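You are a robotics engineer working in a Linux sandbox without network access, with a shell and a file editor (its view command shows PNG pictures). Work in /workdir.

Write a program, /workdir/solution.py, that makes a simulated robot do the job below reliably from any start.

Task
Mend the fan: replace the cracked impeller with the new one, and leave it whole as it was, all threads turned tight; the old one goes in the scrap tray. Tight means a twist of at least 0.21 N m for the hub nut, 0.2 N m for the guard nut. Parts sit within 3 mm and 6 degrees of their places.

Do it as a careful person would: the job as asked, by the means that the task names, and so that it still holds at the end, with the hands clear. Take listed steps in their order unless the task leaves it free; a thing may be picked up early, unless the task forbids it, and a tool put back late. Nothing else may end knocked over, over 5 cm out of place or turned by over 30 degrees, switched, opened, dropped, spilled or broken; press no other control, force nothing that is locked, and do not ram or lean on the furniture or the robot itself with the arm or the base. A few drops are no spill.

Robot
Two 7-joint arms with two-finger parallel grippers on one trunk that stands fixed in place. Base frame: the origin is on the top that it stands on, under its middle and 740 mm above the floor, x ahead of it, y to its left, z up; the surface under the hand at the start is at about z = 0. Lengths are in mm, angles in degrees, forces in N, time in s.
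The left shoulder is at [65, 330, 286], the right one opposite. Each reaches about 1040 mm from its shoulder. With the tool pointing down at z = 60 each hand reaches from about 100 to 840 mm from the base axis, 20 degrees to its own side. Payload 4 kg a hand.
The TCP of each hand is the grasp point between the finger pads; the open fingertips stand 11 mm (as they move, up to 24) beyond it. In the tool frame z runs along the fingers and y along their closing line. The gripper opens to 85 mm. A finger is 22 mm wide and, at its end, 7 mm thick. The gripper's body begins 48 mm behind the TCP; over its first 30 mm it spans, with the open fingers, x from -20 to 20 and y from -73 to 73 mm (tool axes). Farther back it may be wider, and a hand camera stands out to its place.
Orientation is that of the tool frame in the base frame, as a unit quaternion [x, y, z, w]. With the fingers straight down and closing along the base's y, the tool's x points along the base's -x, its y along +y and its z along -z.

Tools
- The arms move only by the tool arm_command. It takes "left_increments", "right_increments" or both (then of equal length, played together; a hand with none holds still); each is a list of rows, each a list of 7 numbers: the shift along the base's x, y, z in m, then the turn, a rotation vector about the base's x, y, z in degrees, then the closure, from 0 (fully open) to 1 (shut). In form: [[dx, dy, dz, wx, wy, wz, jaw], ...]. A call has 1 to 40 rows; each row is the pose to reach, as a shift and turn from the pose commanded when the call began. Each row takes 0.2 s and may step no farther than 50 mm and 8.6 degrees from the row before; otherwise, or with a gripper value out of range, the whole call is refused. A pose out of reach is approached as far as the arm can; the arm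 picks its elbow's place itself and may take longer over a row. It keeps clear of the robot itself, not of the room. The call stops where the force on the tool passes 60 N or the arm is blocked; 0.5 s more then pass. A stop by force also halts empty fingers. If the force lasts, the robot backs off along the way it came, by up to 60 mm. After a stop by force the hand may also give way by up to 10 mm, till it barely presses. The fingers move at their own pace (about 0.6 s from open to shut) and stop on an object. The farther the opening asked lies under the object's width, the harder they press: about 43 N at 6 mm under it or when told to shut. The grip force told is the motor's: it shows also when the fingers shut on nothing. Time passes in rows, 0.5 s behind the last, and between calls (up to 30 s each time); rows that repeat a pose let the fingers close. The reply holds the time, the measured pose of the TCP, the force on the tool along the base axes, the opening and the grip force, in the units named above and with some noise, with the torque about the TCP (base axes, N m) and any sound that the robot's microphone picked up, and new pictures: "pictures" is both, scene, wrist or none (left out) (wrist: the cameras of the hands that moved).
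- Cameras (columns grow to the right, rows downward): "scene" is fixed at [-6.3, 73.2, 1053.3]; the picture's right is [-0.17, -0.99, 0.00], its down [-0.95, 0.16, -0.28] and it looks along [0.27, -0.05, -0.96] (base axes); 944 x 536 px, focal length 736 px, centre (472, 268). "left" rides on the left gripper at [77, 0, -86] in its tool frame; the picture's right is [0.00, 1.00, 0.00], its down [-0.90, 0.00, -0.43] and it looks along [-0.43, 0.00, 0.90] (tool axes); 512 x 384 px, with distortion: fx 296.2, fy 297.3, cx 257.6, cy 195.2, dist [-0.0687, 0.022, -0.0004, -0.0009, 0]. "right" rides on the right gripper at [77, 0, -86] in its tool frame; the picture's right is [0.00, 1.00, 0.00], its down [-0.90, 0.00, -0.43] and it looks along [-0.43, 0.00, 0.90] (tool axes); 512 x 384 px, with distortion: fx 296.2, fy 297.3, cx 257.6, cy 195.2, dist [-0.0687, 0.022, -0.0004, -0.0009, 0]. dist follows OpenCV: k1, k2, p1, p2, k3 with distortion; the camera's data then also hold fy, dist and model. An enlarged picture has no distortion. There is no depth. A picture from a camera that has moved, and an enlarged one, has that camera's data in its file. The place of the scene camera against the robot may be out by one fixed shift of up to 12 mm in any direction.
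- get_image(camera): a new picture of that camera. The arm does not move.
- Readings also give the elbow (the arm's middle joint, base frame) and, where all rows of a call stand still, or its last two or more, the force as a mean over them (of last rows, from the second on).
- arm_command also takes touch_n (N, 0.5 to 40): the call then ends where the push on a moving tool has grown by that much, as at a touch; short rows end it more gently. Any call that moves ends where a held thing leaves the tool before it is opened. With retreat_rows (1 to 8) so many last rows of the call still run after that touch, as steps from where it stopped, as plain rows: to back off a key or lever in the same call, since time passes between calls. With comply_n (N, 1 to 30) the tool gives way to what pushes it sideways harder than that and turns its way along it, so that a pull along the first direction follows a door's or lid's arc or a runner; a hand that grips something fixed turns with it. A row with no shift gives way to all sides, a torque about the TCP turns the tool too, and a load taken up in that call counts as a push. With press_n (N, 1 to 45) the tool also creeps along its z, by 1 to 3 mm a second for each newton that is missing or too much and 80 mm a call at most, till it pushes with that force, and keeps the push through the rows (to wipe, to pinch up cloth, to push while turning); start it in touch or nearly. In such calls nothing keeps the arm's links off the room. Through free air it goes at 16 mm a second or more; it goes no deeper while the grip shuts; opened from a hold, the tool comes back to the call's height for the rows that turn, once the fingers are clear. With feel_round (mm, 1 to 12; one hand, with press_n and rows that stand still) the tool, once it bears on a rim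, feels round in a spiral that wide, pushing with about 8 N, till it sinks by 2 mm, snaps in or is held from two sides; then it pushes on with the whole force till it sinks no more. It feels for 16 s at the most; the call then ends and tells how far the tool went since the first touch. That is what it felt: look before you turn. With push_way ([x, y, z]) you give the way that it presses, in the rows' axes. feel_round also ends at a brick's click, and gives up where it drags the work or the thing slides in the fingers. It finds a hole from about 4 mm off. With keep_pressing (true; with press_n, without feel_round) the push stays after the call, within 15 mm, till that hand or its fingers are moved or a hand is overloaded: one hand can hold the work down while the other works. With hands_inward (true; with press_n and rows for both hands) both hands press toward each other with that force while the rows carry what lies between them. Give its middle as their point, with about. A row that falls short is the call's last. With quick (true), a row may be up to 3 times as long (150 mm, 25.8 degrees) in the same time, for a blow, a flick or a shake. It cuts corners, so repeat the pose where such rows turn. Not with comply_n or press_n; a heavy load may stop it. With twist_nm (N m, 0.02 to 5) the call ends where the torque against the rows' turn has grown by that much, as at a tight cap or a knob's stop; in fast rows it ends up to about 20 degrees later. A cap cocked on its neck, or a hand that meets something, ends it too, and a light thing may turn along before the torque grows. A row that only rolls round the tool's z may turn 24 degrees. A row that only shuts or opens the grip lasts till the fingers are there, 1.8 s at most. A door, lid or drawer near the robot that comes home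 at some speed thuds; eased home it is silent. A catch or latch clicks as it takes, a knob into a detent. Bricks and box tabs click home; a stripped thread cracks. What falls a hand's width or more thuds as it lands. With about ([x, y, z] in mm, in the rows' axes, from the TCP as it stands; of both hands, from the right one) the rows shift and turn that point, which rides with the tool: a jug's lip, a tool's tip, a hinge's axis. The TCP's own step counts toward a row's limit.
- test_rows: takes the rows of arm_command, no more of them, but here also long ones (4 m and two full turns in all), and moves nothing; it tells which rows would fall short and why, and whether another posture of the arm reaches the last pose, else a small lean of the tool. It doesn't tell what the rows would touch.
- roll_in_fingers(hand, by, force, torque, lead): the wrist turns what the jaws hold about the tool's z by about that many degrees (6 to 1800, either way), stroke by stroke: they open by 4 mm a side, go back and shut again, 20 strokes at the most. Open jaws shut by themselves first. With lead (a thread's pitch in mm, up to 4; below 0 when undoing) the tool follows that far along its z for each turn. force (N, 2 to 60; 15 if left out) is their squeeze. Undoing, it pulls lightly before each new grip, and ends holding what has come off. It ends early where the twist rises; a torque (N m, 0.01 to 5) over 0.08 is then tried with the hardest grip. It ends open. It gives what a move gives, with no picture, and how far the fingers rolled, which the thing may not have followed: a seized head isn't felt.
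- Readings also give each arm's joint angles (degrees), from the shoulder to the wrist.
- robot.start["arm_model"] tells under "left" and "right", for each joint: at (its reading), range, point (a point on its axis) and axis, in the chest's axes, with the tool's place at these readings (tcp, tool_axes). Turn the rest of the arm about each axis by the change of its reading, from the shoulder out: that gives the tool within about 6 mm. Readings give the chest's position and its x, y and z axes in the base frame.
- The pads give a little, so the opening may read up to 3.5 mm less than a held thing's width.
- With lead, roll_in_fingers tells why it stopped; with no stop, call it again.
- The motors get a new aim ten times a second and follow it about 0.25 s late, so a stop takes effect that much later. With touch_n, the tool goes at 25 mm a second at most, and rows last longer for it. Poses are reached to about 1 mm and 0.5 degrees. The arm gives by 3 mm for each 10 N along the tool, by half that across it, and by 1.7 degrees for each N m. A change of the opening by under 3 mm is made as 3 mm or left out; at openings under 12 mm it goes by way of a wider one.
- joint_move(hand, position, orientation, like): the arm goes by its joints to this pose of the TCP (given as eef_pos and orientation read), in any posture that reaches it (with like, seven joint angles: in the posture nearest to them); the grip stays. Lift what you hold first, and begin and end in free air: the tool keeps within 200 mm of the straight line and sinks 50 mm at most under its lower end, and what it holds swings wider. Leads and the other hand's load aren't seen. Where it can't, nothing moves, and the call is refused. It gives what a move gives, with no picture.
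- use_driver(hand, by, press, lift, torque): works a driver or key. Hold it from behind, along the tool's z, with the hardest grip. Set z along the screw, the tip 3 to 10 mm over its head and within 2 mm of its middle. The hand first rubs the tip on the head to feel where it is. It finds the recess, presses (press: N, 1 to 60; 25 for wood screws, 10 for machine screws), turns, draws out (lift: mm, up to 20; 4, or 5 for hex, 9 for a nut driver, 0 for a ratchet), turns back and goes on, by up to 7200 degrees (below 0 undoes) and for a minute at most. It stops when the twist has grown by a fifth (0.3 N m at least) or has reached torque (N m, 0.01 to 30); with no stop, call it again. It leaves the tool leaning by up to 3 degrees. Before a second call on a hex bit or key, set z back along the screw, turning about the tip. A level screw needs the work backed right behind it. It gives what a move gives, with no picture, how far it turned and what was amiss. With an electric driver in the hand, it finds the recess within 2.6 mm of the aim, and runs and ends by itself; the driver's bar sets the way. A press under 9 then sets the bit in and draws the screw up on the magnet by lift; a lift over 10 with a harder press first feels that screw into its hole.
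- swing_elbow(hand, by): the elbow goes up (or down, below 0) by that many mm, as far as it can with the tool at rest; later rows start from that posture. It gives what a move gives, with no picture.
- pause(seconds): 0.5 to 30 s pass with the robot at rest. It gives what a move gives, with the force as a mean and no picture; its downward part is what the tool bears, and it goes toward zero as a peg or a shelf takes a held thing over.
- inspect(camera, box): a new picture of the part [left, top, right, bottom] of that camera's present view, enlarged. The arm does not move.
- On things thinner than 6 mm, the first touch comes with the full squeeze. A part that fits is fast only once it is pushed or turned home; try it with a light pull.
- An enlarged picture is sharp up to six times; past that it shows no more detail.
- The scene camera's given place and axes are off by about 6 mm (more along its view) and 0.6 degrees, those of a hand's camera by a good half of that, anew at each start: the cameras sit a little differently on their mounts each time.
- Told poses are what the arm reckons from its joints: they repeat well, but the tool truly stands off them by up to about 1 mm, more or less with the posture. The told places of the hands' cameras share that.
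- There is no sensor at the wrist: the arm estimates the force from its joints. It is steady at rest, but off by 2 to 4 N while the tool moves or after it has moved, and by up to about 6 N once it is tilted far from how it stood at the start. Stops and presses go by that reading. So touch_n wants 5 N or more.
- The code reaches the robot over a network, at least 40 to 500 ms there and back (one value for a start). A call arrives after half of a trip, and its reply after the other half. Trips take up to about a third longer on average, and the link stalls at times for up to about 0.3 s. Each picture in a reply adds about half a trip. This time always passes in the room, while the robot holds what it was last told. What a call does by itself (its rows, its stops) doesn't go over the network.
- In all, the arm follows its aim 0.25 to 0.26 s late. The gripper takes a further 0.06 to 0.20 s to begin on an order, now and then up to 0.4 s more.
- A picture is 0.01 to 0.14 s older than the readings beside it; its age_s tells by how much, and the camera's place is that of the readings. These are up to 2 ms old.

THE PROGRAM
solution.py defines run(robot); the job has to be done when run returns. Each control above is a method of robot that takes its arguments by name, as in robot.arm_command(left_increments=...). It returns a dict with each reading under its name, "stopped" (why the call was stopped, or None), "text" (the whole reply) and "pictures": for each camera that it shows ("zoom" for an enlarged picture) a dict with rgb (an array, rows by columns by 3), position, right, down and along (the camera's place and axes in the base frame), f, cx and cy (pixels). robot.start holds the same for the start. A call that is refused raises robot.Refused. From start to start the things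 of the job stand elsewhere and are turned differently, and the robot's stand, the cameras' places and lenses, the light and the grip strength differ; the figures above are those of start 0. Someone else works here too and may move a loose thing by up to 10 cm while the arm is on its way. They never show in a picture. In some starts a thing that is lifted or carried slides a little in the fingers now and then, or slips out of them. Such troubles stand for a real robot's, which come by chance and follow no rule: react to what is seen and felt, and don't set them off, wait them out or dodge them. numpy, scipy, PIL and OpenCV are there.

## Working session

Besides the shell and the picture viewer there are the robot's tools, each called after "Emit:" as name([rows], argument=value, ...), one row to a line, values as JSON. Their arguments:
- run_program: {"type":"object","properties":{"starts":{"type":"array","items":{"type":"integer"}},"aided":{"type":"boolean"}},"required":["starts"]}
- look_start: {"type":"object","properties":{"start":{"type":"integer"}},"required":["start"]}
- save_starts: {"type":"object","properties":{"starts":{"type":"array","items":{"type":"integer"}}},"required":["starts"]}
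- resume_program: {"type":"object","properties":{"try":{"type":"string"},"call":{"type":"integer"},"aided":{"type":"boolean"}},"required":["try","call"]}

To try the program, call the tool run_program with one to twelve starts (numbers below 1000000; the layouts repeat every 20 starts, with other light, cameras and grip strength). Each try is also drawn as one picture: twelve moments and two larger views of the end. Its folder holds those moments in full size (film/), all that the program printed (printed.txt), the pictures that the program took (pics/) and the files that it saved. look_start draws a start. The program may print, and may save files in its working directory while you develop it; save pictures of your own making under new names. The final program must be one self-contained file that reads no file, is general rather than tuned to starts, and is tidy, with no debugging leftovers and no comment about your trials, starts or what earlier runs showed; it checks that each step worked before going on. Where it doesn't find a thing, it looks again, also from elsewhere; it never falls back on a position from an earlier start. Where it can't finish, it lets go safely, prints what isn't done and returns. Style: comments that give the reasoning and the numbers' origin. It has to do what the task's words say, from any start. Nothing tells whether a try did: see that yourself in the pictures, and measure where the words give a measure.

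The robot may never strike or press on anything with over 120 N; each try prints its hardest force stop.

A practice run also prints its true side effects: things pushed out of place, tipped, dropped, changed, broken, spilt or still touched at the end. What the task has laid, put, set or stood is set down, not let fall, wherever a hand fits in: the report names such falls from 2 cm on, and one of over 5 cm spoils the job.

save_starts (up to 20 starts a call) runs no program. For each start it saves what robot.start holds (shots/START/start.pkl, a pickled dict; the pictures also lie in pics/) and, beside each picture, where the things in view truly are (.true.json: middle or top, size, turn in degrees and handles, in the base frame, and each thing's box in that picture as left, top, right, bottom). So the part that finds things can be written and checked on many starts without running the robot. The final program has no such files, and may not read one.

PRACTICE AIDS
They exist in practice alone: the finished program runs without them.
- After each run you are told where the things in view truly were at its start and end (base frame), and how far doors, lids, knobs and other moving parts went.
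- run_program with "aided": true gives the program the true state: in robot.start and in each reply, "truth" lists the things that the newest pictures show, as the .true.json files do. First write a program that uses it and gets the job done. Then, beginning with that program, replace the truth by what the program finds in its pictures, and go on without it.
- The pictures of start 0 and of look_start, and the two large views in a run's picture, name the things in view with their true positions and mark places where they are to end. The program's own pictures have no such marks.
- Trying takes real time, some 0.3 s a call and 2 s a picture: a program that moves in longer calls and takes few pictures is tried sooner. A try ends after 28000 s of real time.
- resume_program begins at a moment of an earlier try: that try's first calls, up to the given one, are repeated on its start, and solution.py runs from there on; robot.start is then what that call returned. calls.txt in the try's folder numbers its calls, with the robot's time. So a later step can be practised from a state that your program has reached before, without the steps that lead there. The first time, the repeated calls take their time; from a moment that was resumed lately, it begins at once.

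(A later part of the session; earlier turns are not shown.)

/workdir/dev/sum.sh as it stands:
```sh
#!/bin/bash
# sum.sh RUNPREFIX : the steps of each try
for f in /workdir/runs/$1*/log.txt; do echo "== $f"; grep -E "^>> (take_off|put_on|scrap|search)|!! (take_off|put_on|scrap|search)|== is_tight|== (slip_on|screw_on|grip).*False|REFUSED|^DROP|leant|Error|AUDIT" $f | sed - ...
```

```bash
cd /workdir; dev/sum.sh 016
```

```text
== /workdir/runs/016_start1/log.txt
-guard nut|-guard nut|DROP 4 20|!Mishap |>> search [guard nut<ASTRAY [334 23 143]>]|>> take_off [guard nut<FOUND [331 41 105]>]|-guard|-hub nut|-collar|>> scrap []|+new impeller|DROP 3 11|!Mishap |>> search [new impeller<ASTRAY [ 277 -259 139]>]|>> take_off [new impeller<FOUND [ 264 -317 3.7]>]|+new impeller|+collar|+hub nut|DROP 8 13|!Mishap |>> search [hub nut<ASTRAY [ 341 -189 139]>]|>> take_off [hub nut<FOUND [ 368 -208 13][-0.93 0.36 0.03]>]|grip=NO|>> search [hub nut<ASTRAY [ 368 -208 13][-0.93 0.36 0.03]>]|>> take_off [hub nut<FOUND [ 369 -205 11][-0.94 0.35 0.03]>]|grip=NO|>> search [hub nut<ASTRAY [ 369 -205 11][-0.94 0.35 0.03]>]|>> take_off [hub nut<FOUND [ 369 -207 12][-0.93 0.37 0.03]>]|>> search [hub nut<ASTRAY [ 357 -418 12][ 0.99 -0.11 -0. ]>]|-collar|-new impeller|>> search [hub nut<BURIED [ 357 -418 12][ 0.99 -0.11 -0. ]>]|>> take_off [hub nut<FOUND [ 357 -418 12][ 0.99 -0.1 -0.04]>]|REFUSED joint_move it found no way there; nothing moved|+new impeller|+collar|grip=NO|>> search [collar<ASTRAY [ 324 -499 0. ]>]|>> take_off [collar<FOUND [ 332 -557 4.8]>]|+collar|+hub nut|True|AUDIT hub nut 156 156 undo 156 156 159 162 back 156 grip 43|+guard|+guard nut|True|+guard nut|True|AUDIT guard nut -97 -98 undo -98 -97 -97 -97 back -97 grip 43|AUDIT guard nut -39 -39 undo -39 -39 -39 -39 back -39 grip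 44|
== /workdir/runs/016_start10/log.txt
-guard nut|-guard nut|-guard|-hub nut|-collar|>> scrap []|!Mishap |>> search [cracked impeller<ASTRAY [324 -19 139 ]>]|>> take_off [cracked impeller<FOUND [325 -19 32]>]|DROP 12 16|!Mishap |>> search [cracked impeller<ASTRAY [ 314 -415 139]>]|>> take_off [cracked impeller<FOUND [ 343 -400 26][ 0.18 -0.11 0.98]>]|grip=NO|>> search [cracked impeller<ASTRAY [ 343 -400 26][ 0.18 -0.11 0.98]>]|>> take_off [cracked impeller<FOUND [ 341 -398 20][ 0.2 -0.13 0.97]>]|grip=NO|>> search [cracked impeller<ASTRAY [ 341 -398 20][ 0.2 -0.13 0.97]>]|>> take_off [cracked impeller<FOUND [ 337 -416 14][ 0.11 -0.06 0.99]>]|grip=NO|>> search [cracked impeller<ASTRAY [ 337 -416 14][ 0.11 -0.06 0.99]>]|>> take_off [cracked impeller<FOUND [ 350 -412 8.2][ 0.12 -0.1 0.99]>]|>> scrap []|+new impeller|grip=NO|>> search [new impeller<ASTRAY [ 286 -262 0. ]>]|>> take_off [new impeller<FOUND [ 288 -307 4. ]>]|+new impeller|+collar|+hub nut|DROP 5 6|!Mishap |>> search [hub nut<ASTRAY [338 -48 139]>]|>> take_off [hub nut<FOUND [ 450 -103 8.7][-1. -0.03 0.06]>]|grip=NO|>> search [hub nut<ASTRAY [ 450 -103 8.7][-1. -0.03 0.06]>]|>> take_off [hub nut<FOUND [ 450 -103 8.9][-1. -0.03 -0.01]>]|!Mishap |>> search [hub nut<ASTRAY [448 -98 8.9][-0.94 -0.34 -0.01]>]|>> take_off [hub nut<FOUND [ 450 -103 8.7][-1. -0.05 0.06]>]|grip=NO|>> search [hub nut<ASTRAY [ 450 -103 8.7][-1. -0.05 0.06]>]|>> take_off [hub nut<FOUND [ 450 -102 9.2][-1. -0.04 -0.03]>]|!Mishap |>> search [hub nut<ASTRAY [449 -99 9.3][-0.94 -0.35 -0.03]>]|>> take_off [hub nut<FOUND [ 450 -103 8.7][-1. -0.05 0.06]>]|grip=NO|>> search [hub nut<ASTRAY [ 450 -103 8.7][-1. -0.05 0.06]>]|>> take_off [hub nut<FOUND [ 450 -103 8.7][-1. -0.04 0.05]>]|!Mishap |>> search [hub nut<ASTRAY [449 -98 8.7][-0.94 -0.34 0.05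]>]|>> take_off [hub nut<FOUND [ 450 -102 8.9][-1. -0.04 -0. ]>]|grip=NO|>> search [hub nut<ASTRAY [ 450 -102 8.9][-1. -0.04 -0. ]>]|>> take_off [hub nut<FOUND [ 450 -102 9. ][-1. -0.03 -0.03]>]|!Mishap |>> search [hub nut<ASTRAY [449 -98 9.1][-0.94 -0.35 -0.03]>]|>> take_off [hub nut<FOUND [ 449 -103 8.8][-1. -0.01 -0.01]>]|grip=NO|>> search [hub nut<ASTRAY [ 449 -103 8.8][-1. -0.01 -0.01]>]|>> take_off [hub nut<FOUND [ 447 -103 8.3][-0.97 -0. 0.23]>]|grip=NO|>> search [hub nut<ASTRAY [ 447 -103 8.3][-0.97 -0. 0.23]>]|>> take_off [hub nut<FOUND [ 450 -102 9.5][-1. -0.06 -0.03]>]|!Mishap |>> search [hub nut<ASTRAY [448 -99 9.7][-0.94 -0.35 -0.03]>]|>> take_off [hub nut<FOUND [ 450 -102 8.6][-1. -0.06 0.05]>]|grip=NO|>> search [hub nut<ASTRAY [ 450 -102 8.6][-1. -0.06 0.05]>]|>> take_off [hub nut<FOUND [ 450 -103 8.9][-1. -0.06 0.05]>]|!Mishap |>> search [hub nut<ASTRAY [449 -99 8.9][-0.94 -0.34 0.05]>]|-collar|-new impeller|>> search [hub nut<BURIED [449 -99 8.9][-0.94 -0.34 0.05]>]|>> take_off [hub nut<FOUND [302 -76 1.8]>]|+new impeller|+collar|+hub nut|True|AUDIT hub nut -21 -28 undo -28 -25 -21 -18 back -28 grip 39|+guard|+guard nut|True|+guard nut|True|AUDIT guard nut -155 -163 undo -162 -162 -162 -162 back -162 grip 39|AUDIT guard nut -169 -169 undo -169 -169 -169 -169 back -169 grip 39|
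== /workdir/runs/016_start12/log.txt
-guard nut|-guard nut|-guard|-hub nut|DROP 3 20|!Mishap |>> search [hub nut<ASTRAY [344 -76 141]>]|-collar|DROP 9 9|!Mishap |>> search [collar<ASTRAY [465 159 140]>]|>> scrap []|>> search [hub nut<BURIED [344 -76 141]>]|>> take_off [hub nut<FOUND [ 383 -169 16][-0.48 0.88 0.02]>]|!Mishap |>> search [hub nut<ASTRAY [ 387 -167 67][-0.83 0.55 0.02]>]|>> take_off [hub nut<FOUND [ 381 -172 13][-0.67 0.74 0. ]>]|>> search [hub nut<ASTRAY [ 365 -527 13][ 0.03 1. -0. ]>]|>> take_off [hub nut<FOUND [ 360 -527 14][0.06 1. 0.03]>]|grip=NO|>> take_off [hub nut<FOUND [ 361 -512 15 ][-0.06 -1. -0.03]>]|+new impeller|+collar|DROP 8 8|!Mishap |>> search [collar<ASTRAY [ 324 -120 141]>]|>> take_off [collar<FOUND [ 439 -175 13][-0.99 -0.08 0.08]>]|grip=NO|>> search [collar<ASTRAY [ 439 -175 13][-0.99 -0.08 0.08]>]|>> take_off [collar<FOUND [ 440 -175 11][-1. -0.04 -0.07]>]|grip=NO|>> search [collar<ASTRAY [ 440 -175 11][-1. -0.04 -0.07]>]|>> take_off [collar<FOUND [ 439 -175 13 ][-1. -0.07 0.05]>]|grip=NO|>> search [collar<ASTRAY [ 439 -175 13 ][-1. -0.07 0.05]>]|>> take_off [collar<FOUND [ 438 -175 12][-1. -0.07 0.06]>]|grip=NO|>> search [collar<ASTRAY [ 438 -175 12][-1. -0.07 0.06]>]|>> take_off [collar<FOUND [ 439 -175 13][-1. -0.08 0.06]>]|grip=NO|>> search [collar<ASTRAY [ 439 -175 13][-1. -0.08 0.06]>]|>> take_off [collar<FOUND [ 438 -175 11][-1. -0.07 0.06]>]|grip=NO|>> search [collar<ASTRAY [ 438 -175 11][-1. -0.07 0.06]>]|-new impeller|>> search [collar<BURIED [ 438 -175 11][-1. -0.07 0.06]>]|>> take_off [collar<FOUND [366 -71 1.2]>]|+new impeller|+collar|grip=NO|>> take_off [collar<FOUND [364 179 10 ][-0. -0. -1.]>]|>> search [collar<ASTRAY [460 140 15][ 0.98 -0.19 -0. ]>]|REFUSED joint_move it found no way there; nothing moved|>> take_off [collar<FOUND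 [458 137 13][ 0.98 -0.18 0. ]>]|+collar|+hub nut|+hub nut|True|AUDIT hub nut -65 -66 undo -66 -66 -63 -60 back -65 grip 38|+guard|+guard nut|True|+guard nut|True|AUDIT guard nut 100 97 undo 98 99 101 104 back 100 grip 39|AUDIT guard nut 169 169 undo 169 169 169 169 back 169 grip 38|
== /workdir/runs/016_start13/log.txt
-guard nut|-guard nut|-guard|-hub nut|-collar|>> scrap []|+new impeller|DROP 7 8|!Mishap |>> search [new impeller<ASTRAY [ 249 -594 139 ]>]|>> take_off [new impeller<FOUND [ 139 -674 14][-0.23 -0.04 0.97]>]|+new impeller|+collar|+hub nut|True|AUDIT hub nut -149 -150 undo -150 -150 -148 -146 back -150 grip 36|+guard|+guard nut|DROP 2 8|!Mishap |>> search [guard nut<ASTRAY [ 420 -343 142]>]|+guard nut|grip=NO|>> take_off [guard nut<FOUND [ 421 -319 16 ][-0. -0. -1.]>]|>> search [guard nut<ASTRAY [ 509 -296 16][ 0.71 0.71 -0. ]>]|>> take_off [guard nut<FOUND [ 511 -298 15][ 0.74 0.67 -0. ]>]|REFUSED joint_move it found no way there; nothing moved|DROP 2 5|!Mishap |>> search [guard nut<ASTRAY [ 532 -273 66][0.23 0.24 0.94]>]|+guard nut|grip=NO|>> take_off [guard nut<FOUND [ 495 -345 16 ][-0. -0. -1.]>]|>> search [guard nut<ASTRAY [ 509 -295 16][ 0.71 0.71 -0. ]>]|>> take_off [guard nut<FOUND [ 520 -316 14][ 0.79 0.61 -0. ]>]|REFUSED joint_move it found no way there; nothing moved|+guard nut|True|+guard nut|True|AUDIT guard nut -166 -166 undo -164 -161 -158 -155 back -165 grip 36|AUDIT guard nut -8.0 -8.0 undo -8 -8 -8 -8 back -8.0 grip 36|
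== /workdir/runs/016_start14/log.txt
-guard nut|DROP 4 20|!Mishap |>> search [guard nut<ASTRAY [ 344 -257 142]>]|>> take_off [guard nut<FOUND [ 333 -279 14][ 0.02 -1. 0.05]>]|DROP 3 4|!Mishap |>> search [guard nut<ASTRAY [ 334 -286 156 ][ 0. -0.92 0.4 ]>]|-guard nut|-guard|DROP 4 14|!Mishap |>> search [guard<ASTRAY [ 335 -258 139]>]|>> take_off [guard<FOUND [ 346 -265 58][ 0.39 -0.6 0.7 ]>]|-hub nut|-collar|>> scrap []|+new impeller|grip=NO|>> search [new impeller<ASTRAY [ 361 -378 0. ]>]|+new impeller|+collar|+hub nut|True|AUDIT hub nut -164 -164 undo -164 -164 -164 -164 back -164 grip 36|+guard|+guard nut|True|+guard nut|+guard nut|True|AUDIT guard nut 56 56 undo 56 56 56 56 back 56 grip 36|AUDIT guard nut -148 -148 undo -148 -148 -148 -148 back -148 grip 36|
== /workdir/runs/016_start16/log.txt
-guard nut|-guard nut|-guard|DROP 10 14|!Mishap |>> search [guard<ASTRAY [ 432 -427 138]>]|>> take_off [guard<FOUND [ 415 -393 8.6][ 0.07 -0.11 0.99]>]|-hub nut|-collar|>> scrap []|+new impeller|+collar|DROP 8 15|!Mishap |>> search [collar<ASTRAY [352 19 142 ]>]|+collar|grip=NO|>> take_off [collar<FOUND [381 44 10 ][-0. -0. -1.]>]|#411 the right upper arm leant on something, up to 207 N|!Mishap |#412 the right upper arm leant on something, up to 209 N|#413 the right upper arm leant on something, up to 224 N|#414 the right upper arm leant on something, up to 122 N|>> search [collar<ASTRAY [ 343 -424 54][ 0.74 0.68 -0. ]>]|+collar|+hub nut|True|AUDIT hub nut -154 -154 undo -154 -154 -152 -149 back -154 grip 38|+guard|+guard nut|True|+guard nut|DROP 2 5|!Mishap |>> search [guard nut<ASTRAY [ 371 -293 142 ]>]|+guard nut|True|AUDIT guard nut 163 159 undo 159 159 162 165 back 156 grip 38|AUDIT guard nut -175 -175 undo -175 -175 -175 -175 back -175 grip 38|
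== /workdir/runs/016_start19/log.txt
-guard nut|-guard nut|DROP 10 20|!Mishap |>> search [guard nut<ASTRAY [362 136 143]>]|>> take_off [guard nut<FOUND [491 226 11][-0.43 0.9 0.01]>]|DROP 3 5|!Mishap |>> search [guard nut<ASTRAY [442 208 137 ][-0.68 0.73 0. ]>]|>> take_off [guard nut<FOUND [451 204 12][-0.62 0.78 0.01]>]|grip=NO|>> search [guard nut<ASTRAY [451 204 12][-0.62 0.78 0.01]>]|>> take_off [guard nut<FOUND [452 205 12][-0.65 0.76 -0.01]>]|DROP 18 20|!Mishap |>> search [guard nut<ASTRAY [406 199 61][ 0.06 -0.32 0.95]>]|-guard|-hub nut|-collar|>> scrap []|+new impeller|+collar|+hub nut|True|AUDIT hub nut -143 -143 undo -143 -143 -141 -138 back -143 grip 40|+guard|+guard nut|grip=NO|>> take_off [guard nut<FOUND [377 242 16 ][-0. -0. -1.]>]|>> search [guard nut<ASTRAY [ 370 -245 16 ][-0.72 0.69 -0. ]>]|REFUSED joint_move it found no way there; nothing moved|>> take_off [guard nut<FOUND [ 375 -237 14][-0.71 0.7 0.07]>]|#669 the right upper arm leant on something, up to 55 N|!Mishap |#670 the right upper arm leant on something, up to 70 N|#671 the right upper arm leant on something, up to 65 N|#672 the right upper arm leant on something, up to 71 N|#673 the right upper arm leant on something, up to 27 N|#674 the right upper arm leant on something, up to 27 N|>> search [guard nut<ASTRAY [ 385 -235 84]>]|#675 the right upper arm leant on something, up to 7 N|>> take_off [guard nut<FOUND [ 477 -226 12][-0.59 0.81 0.03]>]|#709 the right upper arm leant on something, up to 77 N|!Mishap |#710 the right upper arm leant on something, up to 57 N|#711 the right upper arm leant on something, up to 57 N|#712 the right upper arm leant on something, up to 51 N|#713 the right upper arm leant on something, up to 65 N|#714 the right upper arm leant on something, up to 67 N|>> search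 [guard nut<ASTRAY [ 384 -235 64]>]|#715 the right upper arm leant on something, up to 18 N|>> take_off [guard nut<FOUND [ 373 -233 14][-0.97 0.19 0.14]>]|grip=NO|>> search [guard nut<ASTRAY [ 373 -233 14][-0.97 0.19 0.14]>]|>> take_off [guard nut<FOUND [ 373 -235 17][-0.97 0.21 0.16]>]|#783 the right upper arm leant on something, up to 73 N|!Mishap |#784 the right upper arm leant on something, up to 67 N|#785 the right upper arm leant on something, up to 67 N|#786 the right upper arm leant on something, up to 60 N|#787 the right upper arm leant on something, up to 62 N|#788 the right upper arm leant on something, up to 61 N|>> search [guard nut<ASTRAY [ 364 -237 88]>]|>> take_off [guard nut<FOUND [ 348 -329 24][-0.16 -0.99 0.02]>]|grip=NO|>> search [guard nut<ASTRAY [ 348 -329 24][-0.16 -0.99 0.02]>]|>> take_off [guard nut<FOUND [ 357 -331 22][-0.17 -0.98 0.06]>]|+guard nut|grip=NO|>> take_off [guard nut<FOUND [ 365 -340 16 ][-0. -0. -1.]>]|>> search [guard nut<ASTRAY [ 366 -332 16][-0.21 -0.98 -0. ]>]|>> take_off [guard nut<FOUND [ 373 -332 34][-0.19 -0.98 0.06]>]|grip=NO|>> search [guard nut<ASTRAY [ 373 -332 34][-0.19 -0.98 0.06]>]|>> take_off [guard nut<FOUND [ 369 -332 20][-0.19 -0.98 0.06]>]|+guard nut|True|+guard nut|True|AUDIT guard nut -172 -172 undo -172 -172 -172 -172 back -172 grip 39|AUDIT guard nut 105 105 undo 105 105 105 105 back 105 grip 39|
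== /workdir/runs/016_start20/log.txt
-guard nut|-guard nut|DROP 20 20|!Mishap |>> search [guard nut<ASTRAY [ 357 -153 143]>]|-guard|-hub nut|DROP 7 20|!Mishap |>> search [hub nut<ASTRAY [329 -1. 140]>]|-collar|>> scrap []|>> search [hub nut<BURIED [329 -1. 140]>]|>> take_off [hub nut<FOUND [268 85 13][-0.05 -1. 0.01]>]|DROP 14 20|!Mishap |>> search [hub nut<ASTRAY [ 385 -152 149][-1. 0.04 0. ]>]|>> take_off [hub nut<FOUND [ 360 -137 15][-0.32 -0.95 0.02]>]|#465 the right upper arm leant on something, up to 46 N|#466 the right upper arm leant on something, up to 50 N|#467 the right upper arm leant on something, up to 29 N|#469 the right upper arm leant on something, up to 40 N|#470 the right upper arm leant on something, up to 68 N|#471 the right upper arm leant on something, up to 32 N|#472 the right upper arm leant on something, up to 68 N|#474 the right upper arm leant on something, up to 21 N|#475 the right upper arm leant on something, up to 54 N|#476 the right upper arm leant on something, up to 54 N|grip=NO|>> search [hub nut<ASTRAY [ 360 -137 15][-0.32 -0.95 0.02]>]|#477 the right upper arm leant on something, up to 20 N|>> take_off [hub nut<FOUND [ 360 -136 15][-0.31 -0.95 0.02]>]|grip=NO|>> search [hub nut<ASTRAY [ 360 -136 15][-0.31 -0.95 0.02]>]|>> take_off [hub nut<FOUND [ 358 -136 14][-0.31 -0.95 0.03]>]|grip=NO|>> search [hub nut<ASTRAY [ 358 -136 14][-0.31 -0.95 0.03]>]|>> take_off [hub nut<FOUND [ 356 -135 14][-0.28 -0.96 0.02]>]|#575 the right upper arm leant on something, up to 64 N|#576 the right upper arm leant on something, up to 45 N|#577 the right upper arm leant on something, up to 31 N|grip=NO|>> search [hub nut<ASTRAY [ 356 -135 14][-0.28 -0.96 0.02]>]|#578 the right upper arm leant on something, up to 28 N|>> take_off [hub nut<FOUND [ 356 -135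 14][-0.29 -0.96 0.02]>]|grip=NO|>> search [hub nut<ASTRAY [ 356 -135 14][-0.29 -0.96 0.02]>]|>> take_off [hub nut<FOUND [ 357 -136 14][-0.29 -0.96 0.03]>]|grip=NO|>> search [hub nut<ASTRAY [ 357 -136 14][-0.29 -0.96 0.03]>]|>> take_off [hub nut<FOUND [ 357 -136 14][-0.28 -0.96 0.02]>]|grip=NO|>> search [hub nut<ASTRAY [ 357 -136 14][-0.28 -0.96 0.02]>]|>> take_off [hub nut<FOUND [ 357 -136 14][-0.3 -0.95 0.02]>]|grip=NO|>> search [hub nut<ASTRAY [ 357 -136 14][-0.3 -0.95 0.02]>]|>> take_off [hub nut<FOUND [ 357 -136 14][-0.29 -0.96 0.01]>]|#743 the right upper arm leant on something, up to 62 N|#744 the right upper arm leant on something, up to 52 N|#745 the right upper arm leant on something, up to 24 N|grip=NO|>> search [hub nut<ASTRAY [ 357 -136 14][-0.29 -0.96 0.01]>]|#746 the right upper arm leant on something, up to 26 N|>> take_off [hub nut<FOUND [ 357 -136 14][-0.29 -0.96 0.03]>]|REFUSED joint_move it found no way there; nothing moved|>> search [hub nut<ASTRAY [ 579 -395 14][ 0.67 -0.74 0. ]>]|REFUSED arm_command row 1 steps farther than a row can; nothing moved|!Refused row 1 steps farther than a row can; nothing moved|REFUSED arm_command row 1 steps farther than a row can; nothing moved|
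== /workdir/runs/016_start4/log.txt
-guard nut|-guard nut|-guard|-hub nut|DROP 11 12|!Mishap |>> search [hub nut<ASTRAY [ 509 -391 140]>]|-collar|>> scrap []|+new impeller|DROP 6 14|!Mishap |>> search [new impeller<ASTRAY [278 -92 139]>]|>> take_off [new impeller<FOUND [ 263 -127 7.4][-0.06 0.1 0.99]>]|+new impeller|DROP 6 10|!Mishap |>> search [new impeller<ASTRAY [304 -40 139]>]|+new impeller|+collar|+hub nut|True|AUDIT hub nut 159 159 undo 161 163 167 170 back 159 grip 42|+guard|+guard nut|True|+guard nut|True|AUDIT guard nut -163 -164 undo -164 -164 -164 -164 back -164 grip 42|AUDIT guard nut -179 -180 undo -180 -180 -180 -180 back -180 grip 42|
== /workdir/runs/016_start5/log.txt
-guard nut|DROP 10 20|!Mishap |>> search [guard nut<ASTRAY [ 339 -219 142]>]|>> take_off [guard nut<FOUND [ 333 -204 -1.4]>]|grip=NO|>> search [guard nut<ASTRAY [ 333 -204 -1.4]>]|>> take_off [guard nut<FOUND [ 333 -203 -0.6]>]|grip=NO|>> take_off [guard nut<FOUND [ 333 -203 15][-0. -0. -1.]>]|grip=NO|>> search [guard nut<ASTRAY [ 333 -203 15][-0. -0. -1.]>]|>> take_off [guard nut<FOUND [ 332 -204 -1.5]>]|grip=NO|>> search [guard nut<ASTRAY [ 335 -204 0.6]>]|>> take_off [guard nut<FOUND [ 331 -205 -0.5]>]|grip=NO|>> take_off [guard nut<FOUND [ 331 -205 15][-0. -0. -1.]>]|>> search [guard nut<ASTRAY [ 365 -392 18][-0.05 -1. -0. ]>]|>> take_off [guard nut<FOUND [ 372 -377 6.3]>]|-guard nut|DROP 4 18|!Mishap |>> search [guard nut<ASTRAY [289 108 143]>]|-guard|DROP 12 15|!Mishap |>> search [guard<ASTRAY [ 442 -384 139]>]|>> take_off [guard<FOUND [ 420 -374 13][ 0.1 -0.13 0.99]>]|-hub nut|-collar|>> scrap []|+new impeller|grip=NO|>> search [new impeller<ASTRAY [ 390 -247 0. ]>]|>> take_off [new impeller<FOUND [ 416 -268 2.3]>]|+new impeller|+collar|+hub nut|True|!ValueError min() iterable argument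 is empty|!ValueError min() iterable argument is empty|ValueError: min() iterable argument is empty|
== /workdir/runs/016_start6/log.txt
-guard nut|DROP 17 20|!Mishap |>> search [guard nut<ASTRAY [ 351 -198 142]>]|-guard nut|DROP 16 20|!Mishap |>> search [guard nut<ASTRAY [ 346 -122 143]>]|>> take_off [guard nut<FOUND [ 337 -108 104]>]|DROP 6 6|!Mishap |>> search [guard nut<ASTRAY [ 365 -300 142]>]|>> take_off [guard nut<FOUND [ 352 -277 11][-0.3 -0.95 0.13]>]|#249 the right upper arm leant on something, up to 68 N|#250 the right upper arm leant on something, up to 66 N|#251 the right upper arm leant on something, up to 24 N|#253 the right upper arm leant on something, up to 48 N|#254 the right upper arm leant on something, up to 64 N|#255 the right upper arm leant on something, up to 57 N|#256 the right upper arm leant on something, up to 84 N|#257 the right upper arm leant on something, up to 23 N|#258 the right upper arm leant on something, up to 63 N|#259 the right upper arm leant on something, up to 31 N|#260 the right upper arm leant on something, up to 58 N|#262 the right upper arm leant on something, up to 59 N|#263 the right upper arm leant on something, up to 24 N|#264 the right upper arm leant on something, up to 59 N|#265 the right upper arm leant on something, up to 55 N|grip=NO|>> search [guard nut<ASTRAY [ 352 -277 11][-0.3 -0.95 0.13]>]|>> take_off [guard nut<FOUND [ 352 -278 11 ][-0.29 -0.95 0.12]>]|#302 the right upper arm leant on something, up to 92 N|#303 the right upper arm leant on something, up to 107 N|#304 the right upper arm leant on something, up to 20 N|#305 the right upper arm leant on something, up to 68 N|!Mishap |#306 the right upper arm leant on something, up to 54 N|#307 the right upper arm leant on something, up to 48 N|#308 the right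 upper arm leant on something, up to 47 N|#309 the right upper arm leant on something, up to 56 N|#310 the right upper arm leant on something, up to 68 N|>> search [guard nut<ASTRAY [ 359 -299 70 ][0.2 0.38 0.9 ]>]|#311 the right upper arm leant on something, up to 43 N|#313 the right upper arm leant on something, up to 6 N|>> take_off [guard nut<FOUND [ 320 -371 4. ]>]|grip=NO|>> take_off [guard nut<FOUND [ 320 -371 20 ][-0. -0. -1.]>]|>> search [guard nut<ASTRAY [ 361 -372 16][ 0.35 -0.94 -0. ]>]|>> take_off [guard nut<FOUND [ 354 -379 13][ 0.32 -0.94 -0.09]>]|>> search [guard nut<ASTRAY [ 357 -378 13 ][ 0.99 -0.16 0. ]>]|>> take_off [guard nut<FOUND [ 359 -378 12][ 0.98 -0.18 -0.08]>]|REFUSED joint_move it found no way there; nothing moved|-guard|-hub nut|-collar|>> scrap []|+new impeller|+collar|+hub nut|True|AUDIT hub nut -144 -145 undo -145 -144 -142 -139 back -144 grip 40|+guard|+guard nut|True|+guard nut|True|AUDIT guard nut -154 -157 undo -157 -156 -153 -150 back -154 grip 39|AUDIT guard nut -100 -100 undo -100 -100 -100 -100 back -100 grip 39|
== /workdir/runs/016_start7/log.txt
-guard nut|-guard nut|DROP 8 13|!Mishap |>> search [guard nut<ASTRAY [ 381 -275 142]>]|-guard|-hub nut|-collar|>> scrap []|DROP 5 8|!Mishap |>> search [cracked impeller<ASTRAY [258 201 139 ]>]|>> take_off [cracked impeller<FOUND [298 235 13][-0.15 0.2 0.97]>]|grip=NO|>> search [cracked impeller<ASTRAY [298 235 13][-0.15 0.2 0.97]>]|>> take_off [cracked impeller<FOUND [298 235 14][-0.15 0.2 0.97]>]|DROP 17 20|!Mishap |>> search [cracked impeller<ASTRAY [ 334 -320 157]>]|>> take_off [cracked impeller<FOUND [ 377 -288 3.9]>]|grip=NO|>> search [cracked impeller<ASTRAY [ 377 -288 3.9]>]|>> take_off [cracked impeller<FOUND [ 377 -282 -0.9]>]|grip=NO|>> search [cracked impeller<ASTRAY [ 375 -282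 -0.9]>]|>> take_off [cracked impeller<FOUND [ 379 -283 -0.4]>]|grip=NO|>> search [cracked impeller<ASTRAY [ 377 -283 -0.4]>]|>> take_off [cracked impeller<FOUND [ 380 -283 -0.8]>]|grip=NO|>> search [cracked impeller<ASTRAY [ 378 -282 -0.8]>]|>> take_off [cracked impeller<FOUND [ 381 -281 -1.8]>]|grip=NO|>> search [cracked impeller<ASTRAY [ 379 -280 -1.8]>]|>> take_off [cracked impeller<FOUND [ 381 -281 -1.5]>]|grip=NO|>> search [cracked impeller<ASTRAY [ 379 -281 -1.5]>]|>> take_off [cracked impeller<FOUND [ 380 -281 -2.2]>]|grip=NO|>> search [cracked impeller<ASTRAY [ 378 -279 -2.2]>]|>> take_off [cracked impeller<FOUND [ 380 -280 -1. ]>]|>> scrap []|+new impeller|grip=NO|>> search [new impeller<ASTRAY [ 278 -306 0. ]>]|#711 the right wrist leant on something, up to 25 N|REFUSED arm_command row 1 steps farther than a row can; nothing moved|!Refused row 1 steps farther than a row can; nothing moved|#712 the right wrist leant on something, up to 9 N|
```

```bash
cd /workdir; wc -l src/*; cat src/00_head.py src/10_parts.py
```

```text
   22 src/00_head.py
  149 src/10_parts.py
  243 src/20_camera.py
  107 src/25_fallen.py
  238 src/30_hand.py
  113 src/40_bench.py
  116 src/45_grip.py
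  549 src/50_job.py
 1537 total
"""Swap the fan's cracked impeller for the new one.

The leaflet stacks the fan as: impeller, collar and hub nut on the shaft, then the guard and its two
nuts on the studs. One arm takes that stack down, lays the parts on bare bench, scraps the old
impeller and builds the stack up again; the other arm stands aside. Every loose thing is looked for
anew just before it is gripped, since it may have been moved or have slipped.

Lengths are in mm and angles in degrees, in the base frame. Heights count from the bench top, on
which both the robot and the fan stand.
"""
from collections import namedtuple
from contextlib import suppress
from dataclasses import dataclass, replace
from enum import Enum
from itertools import product

import cv2
import numpy as np
from scipy import ndimage
from scipy.optimize import least_squares
from scipy.spatial.transform import Rotation as Rot

# ---------------------------------------------------------------- the fan's parts

def circle(radius, middle=0j, hole=False, count=72):
    """An outline: its points, and the normals that point out of the material, as complex numbers."""
    rays = np.exp(2j * np.pi * (np.arange(count) + 0.5) / count)
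    return middle + radius * rays, -rays if hole else rays


def line(start, end, count=12):
    """A straight outline with the material on its left."""
    return np.linspace(start, end, count), np.full(count, -1j * (end - start) / abs(end - start))


def joined(*outlines):
    return tuple(np.concatenate(half) for half in zip(*outlines))


def turned(outline, *turns):
    return joined(*[[half * np.exp(1j * np.radians(turn)) for half in outline] for turn in turns])


def washer(radius, bore):
    return joined(circle(radius), circle(bore, hole=True))


# All sizes below are measured on the parts, in close views of the hand camera or by touch.
# The guard: wire rings and six spokes, and two lugs with the holes for the studs.
STUD_RADIUS = 100.0
GUARD_RADII = ((36.8, 32.5), (53, 48.8), (69.3, 65), (86.9, 79.8))
GUARD_RINGS = joined(*[washer(*radii) for radii in GUARD_RADII])
GUARD_SPOKES = turned(joined(line(38 - 2j, 77 - 2j), line(77 + 2j, 38 + 2j)), *range(0, 360, 60))
GUARD_LUGS = turned(joined(line(88 - 14.5j, 109 - 14.5j, 30), line(114.5 - 9j, 114.5 + 9j, 20),
                           line(109 + 14.5j, 88 + 14.5j, 30)), 0, 180)
# An impeller: five blades, each between two radial edges 48 degrees apart.
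BLADE_PITCH = 72
BLADE_EDGES = turned(joined(turned(line(30, 64), -24), turned(line(64, 30), 24)), *range(0, 360, BLADE_PITCH))


@dataclass(frozen=True, eq=False)
class Kind:
    radius: float       # of the round face that is looked for
    face: float         # that face's height over the part's foot
    height: float
    width: float        # across the grip
    tips: float         # the fingertips' height over the foot in a grip, just clear of what is under them
    span: float         # greatest radius
    tint: tuple         # ranges of log(red / green) and log(green / blue)
    tight: float = 0.0  # N m, from the task; 0 for a part with no thread

    @property
    def small(self):
        """A plain cylinder, which may come to rest on its side or upside down."""
        return self.span < 20


GUARD_NUT = Kind(12.27, 16, 16, 26, 3.5, 13, ((-0.25, 0.25), (-0.35, 0.25)), tight=0.2)
HUB_NUT = Kind(13.27, 15, 15, 27.5, 3, 14, ((0.25, 9), (-0.5, 0.3)), tight=0.21)
COLLAR = Kind(13.27, 10, 10, 27.5, 2, 14, ((-0.1, 0.5), (0.2, 9)))
OLD_IMPELLER = Kind(18.27, 28, 28, 37.5, 18.5, 76, ((-0.15, 0.35), (-0.05, 0.8)))
NEW_IMPELLER = replace(OLD_IMPELLER, tint=((-9, 0.1), (-9, 0)))
GUARD = Kind(86.9, 5, 22, 40, 8.5, 115, ((-9, 9), (-9, 9)))
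BORE, COUNTERSINK = 4.33, 5.1               # radii of a bore at a part's top and at its underside

# Heights of the parts' feet in the whole fan, and of the tips of the pins that they slide over.
IMPELLER_Z, COLLAR_Z, HUB_NUT_Z, SHAFT_TIP = 34.0, 62.0, 72.0, 86.0
GUARD_Z, GUARD_NUT_Z, STUD_TIP = 100.0, 105.0, 119.0
PLATE_Z, PLATE_HALF = 20.0, (115, 100)      # the base plate, along and across the line of the studs
SHROUD_RADII = (80, 83)                     # the shroud is open down to the bench
MOTOR_RADIUS, MOTOR_TOP = 37, 30
PLUG = (83, 116)                            # the cable's plug behind the plate, in the same axes
PITCH = 1.25                                # all three threads are right-handed M8
TRAY_HALF, TRAY_RIM, TRAY_FLOOR = 95, 28.0, 4.0
UP = np.array([0.0, 0.0, 1.0])


class State(Enum):
    FITTED = "in its place in the fan"
    LAID = "off the fan"                        # upright on open bench
    FOUND = "lying where it fell"               # in a pose that is roughly known
    ASTRAY = "not where it was"
    BURIED = "not to be reached under the impeller"
    SCRAPPED = "in the scrap tray"


class Part:
    """A part as last known: `foot` is the middle of its underside, `axis` points from there to its
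    top, and `turn` is its heading. In the whole fan its foot is at `seat`, on a pin that ends at `tip`."""

    def __init__(self, name, kind, seat, tip=0.0, turn=0.0):
        self.name, self.kind, self.seat, self.tip = name, kind, seat, tip
        self.foot, self.axis, self.turn = seat.copy(), UP, turn
        self.state = State.FITTED
        self.missed = []        # the hand's yaws in the grips that failed since the last good one

    @property
    def face(self):
        return self.foot + self.kind.face * self.axis

    @property
    def middle(self):
        return self.foot + self.kind.height / 2 * self.axis

    @property
    def upright(self):
        return self.axis[2] > np.cos(np.radians(5))

    @property
    def on_pin(self):
        return apart(self.foot, self.seat) < 5 and self.foot[2] < self.tip


class Mishap(Exception):
    """A step has to be broken off: the part has left the fingers, or the arm doesn't get there."""


class Stuck(Exception):
    """The job can't go on."""


def wrap(angle, period=360):
    return (angle + period / 2) % period - period / 2


def heading(vector):
    return float(np.degrees(np.arctan2(vector[1], vector[0])))


def direction(angle):
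    return np.array([np.cos(np.radians(angle)), np.sin(np.radians(angle)), 0.0])


def unit(vectors):
    return vectors / np.linalg.norm(vectors, axis=-1, keepdims=True)


def at(xy, z):
    return np.array([xy[0], xy[1], z], float)


def apart(a, b):
    """Level distance."""
    return np.linalg.norm(np.asarray(a)[..., :2] - np.asarray(b)[..., :2], axis=-1)


def outside_box(points, middle, turn, half_along, half_across):
    """How far points lie outside a turned rectangle, seen from above; below 0 inside it."""
    offsets = points - at(middle, 0)
    return np.maximum(np.abs(offsets @ direction(turn)) - half_along, np.abs(offsets @ direction(turn + 90)) - half_across)
```

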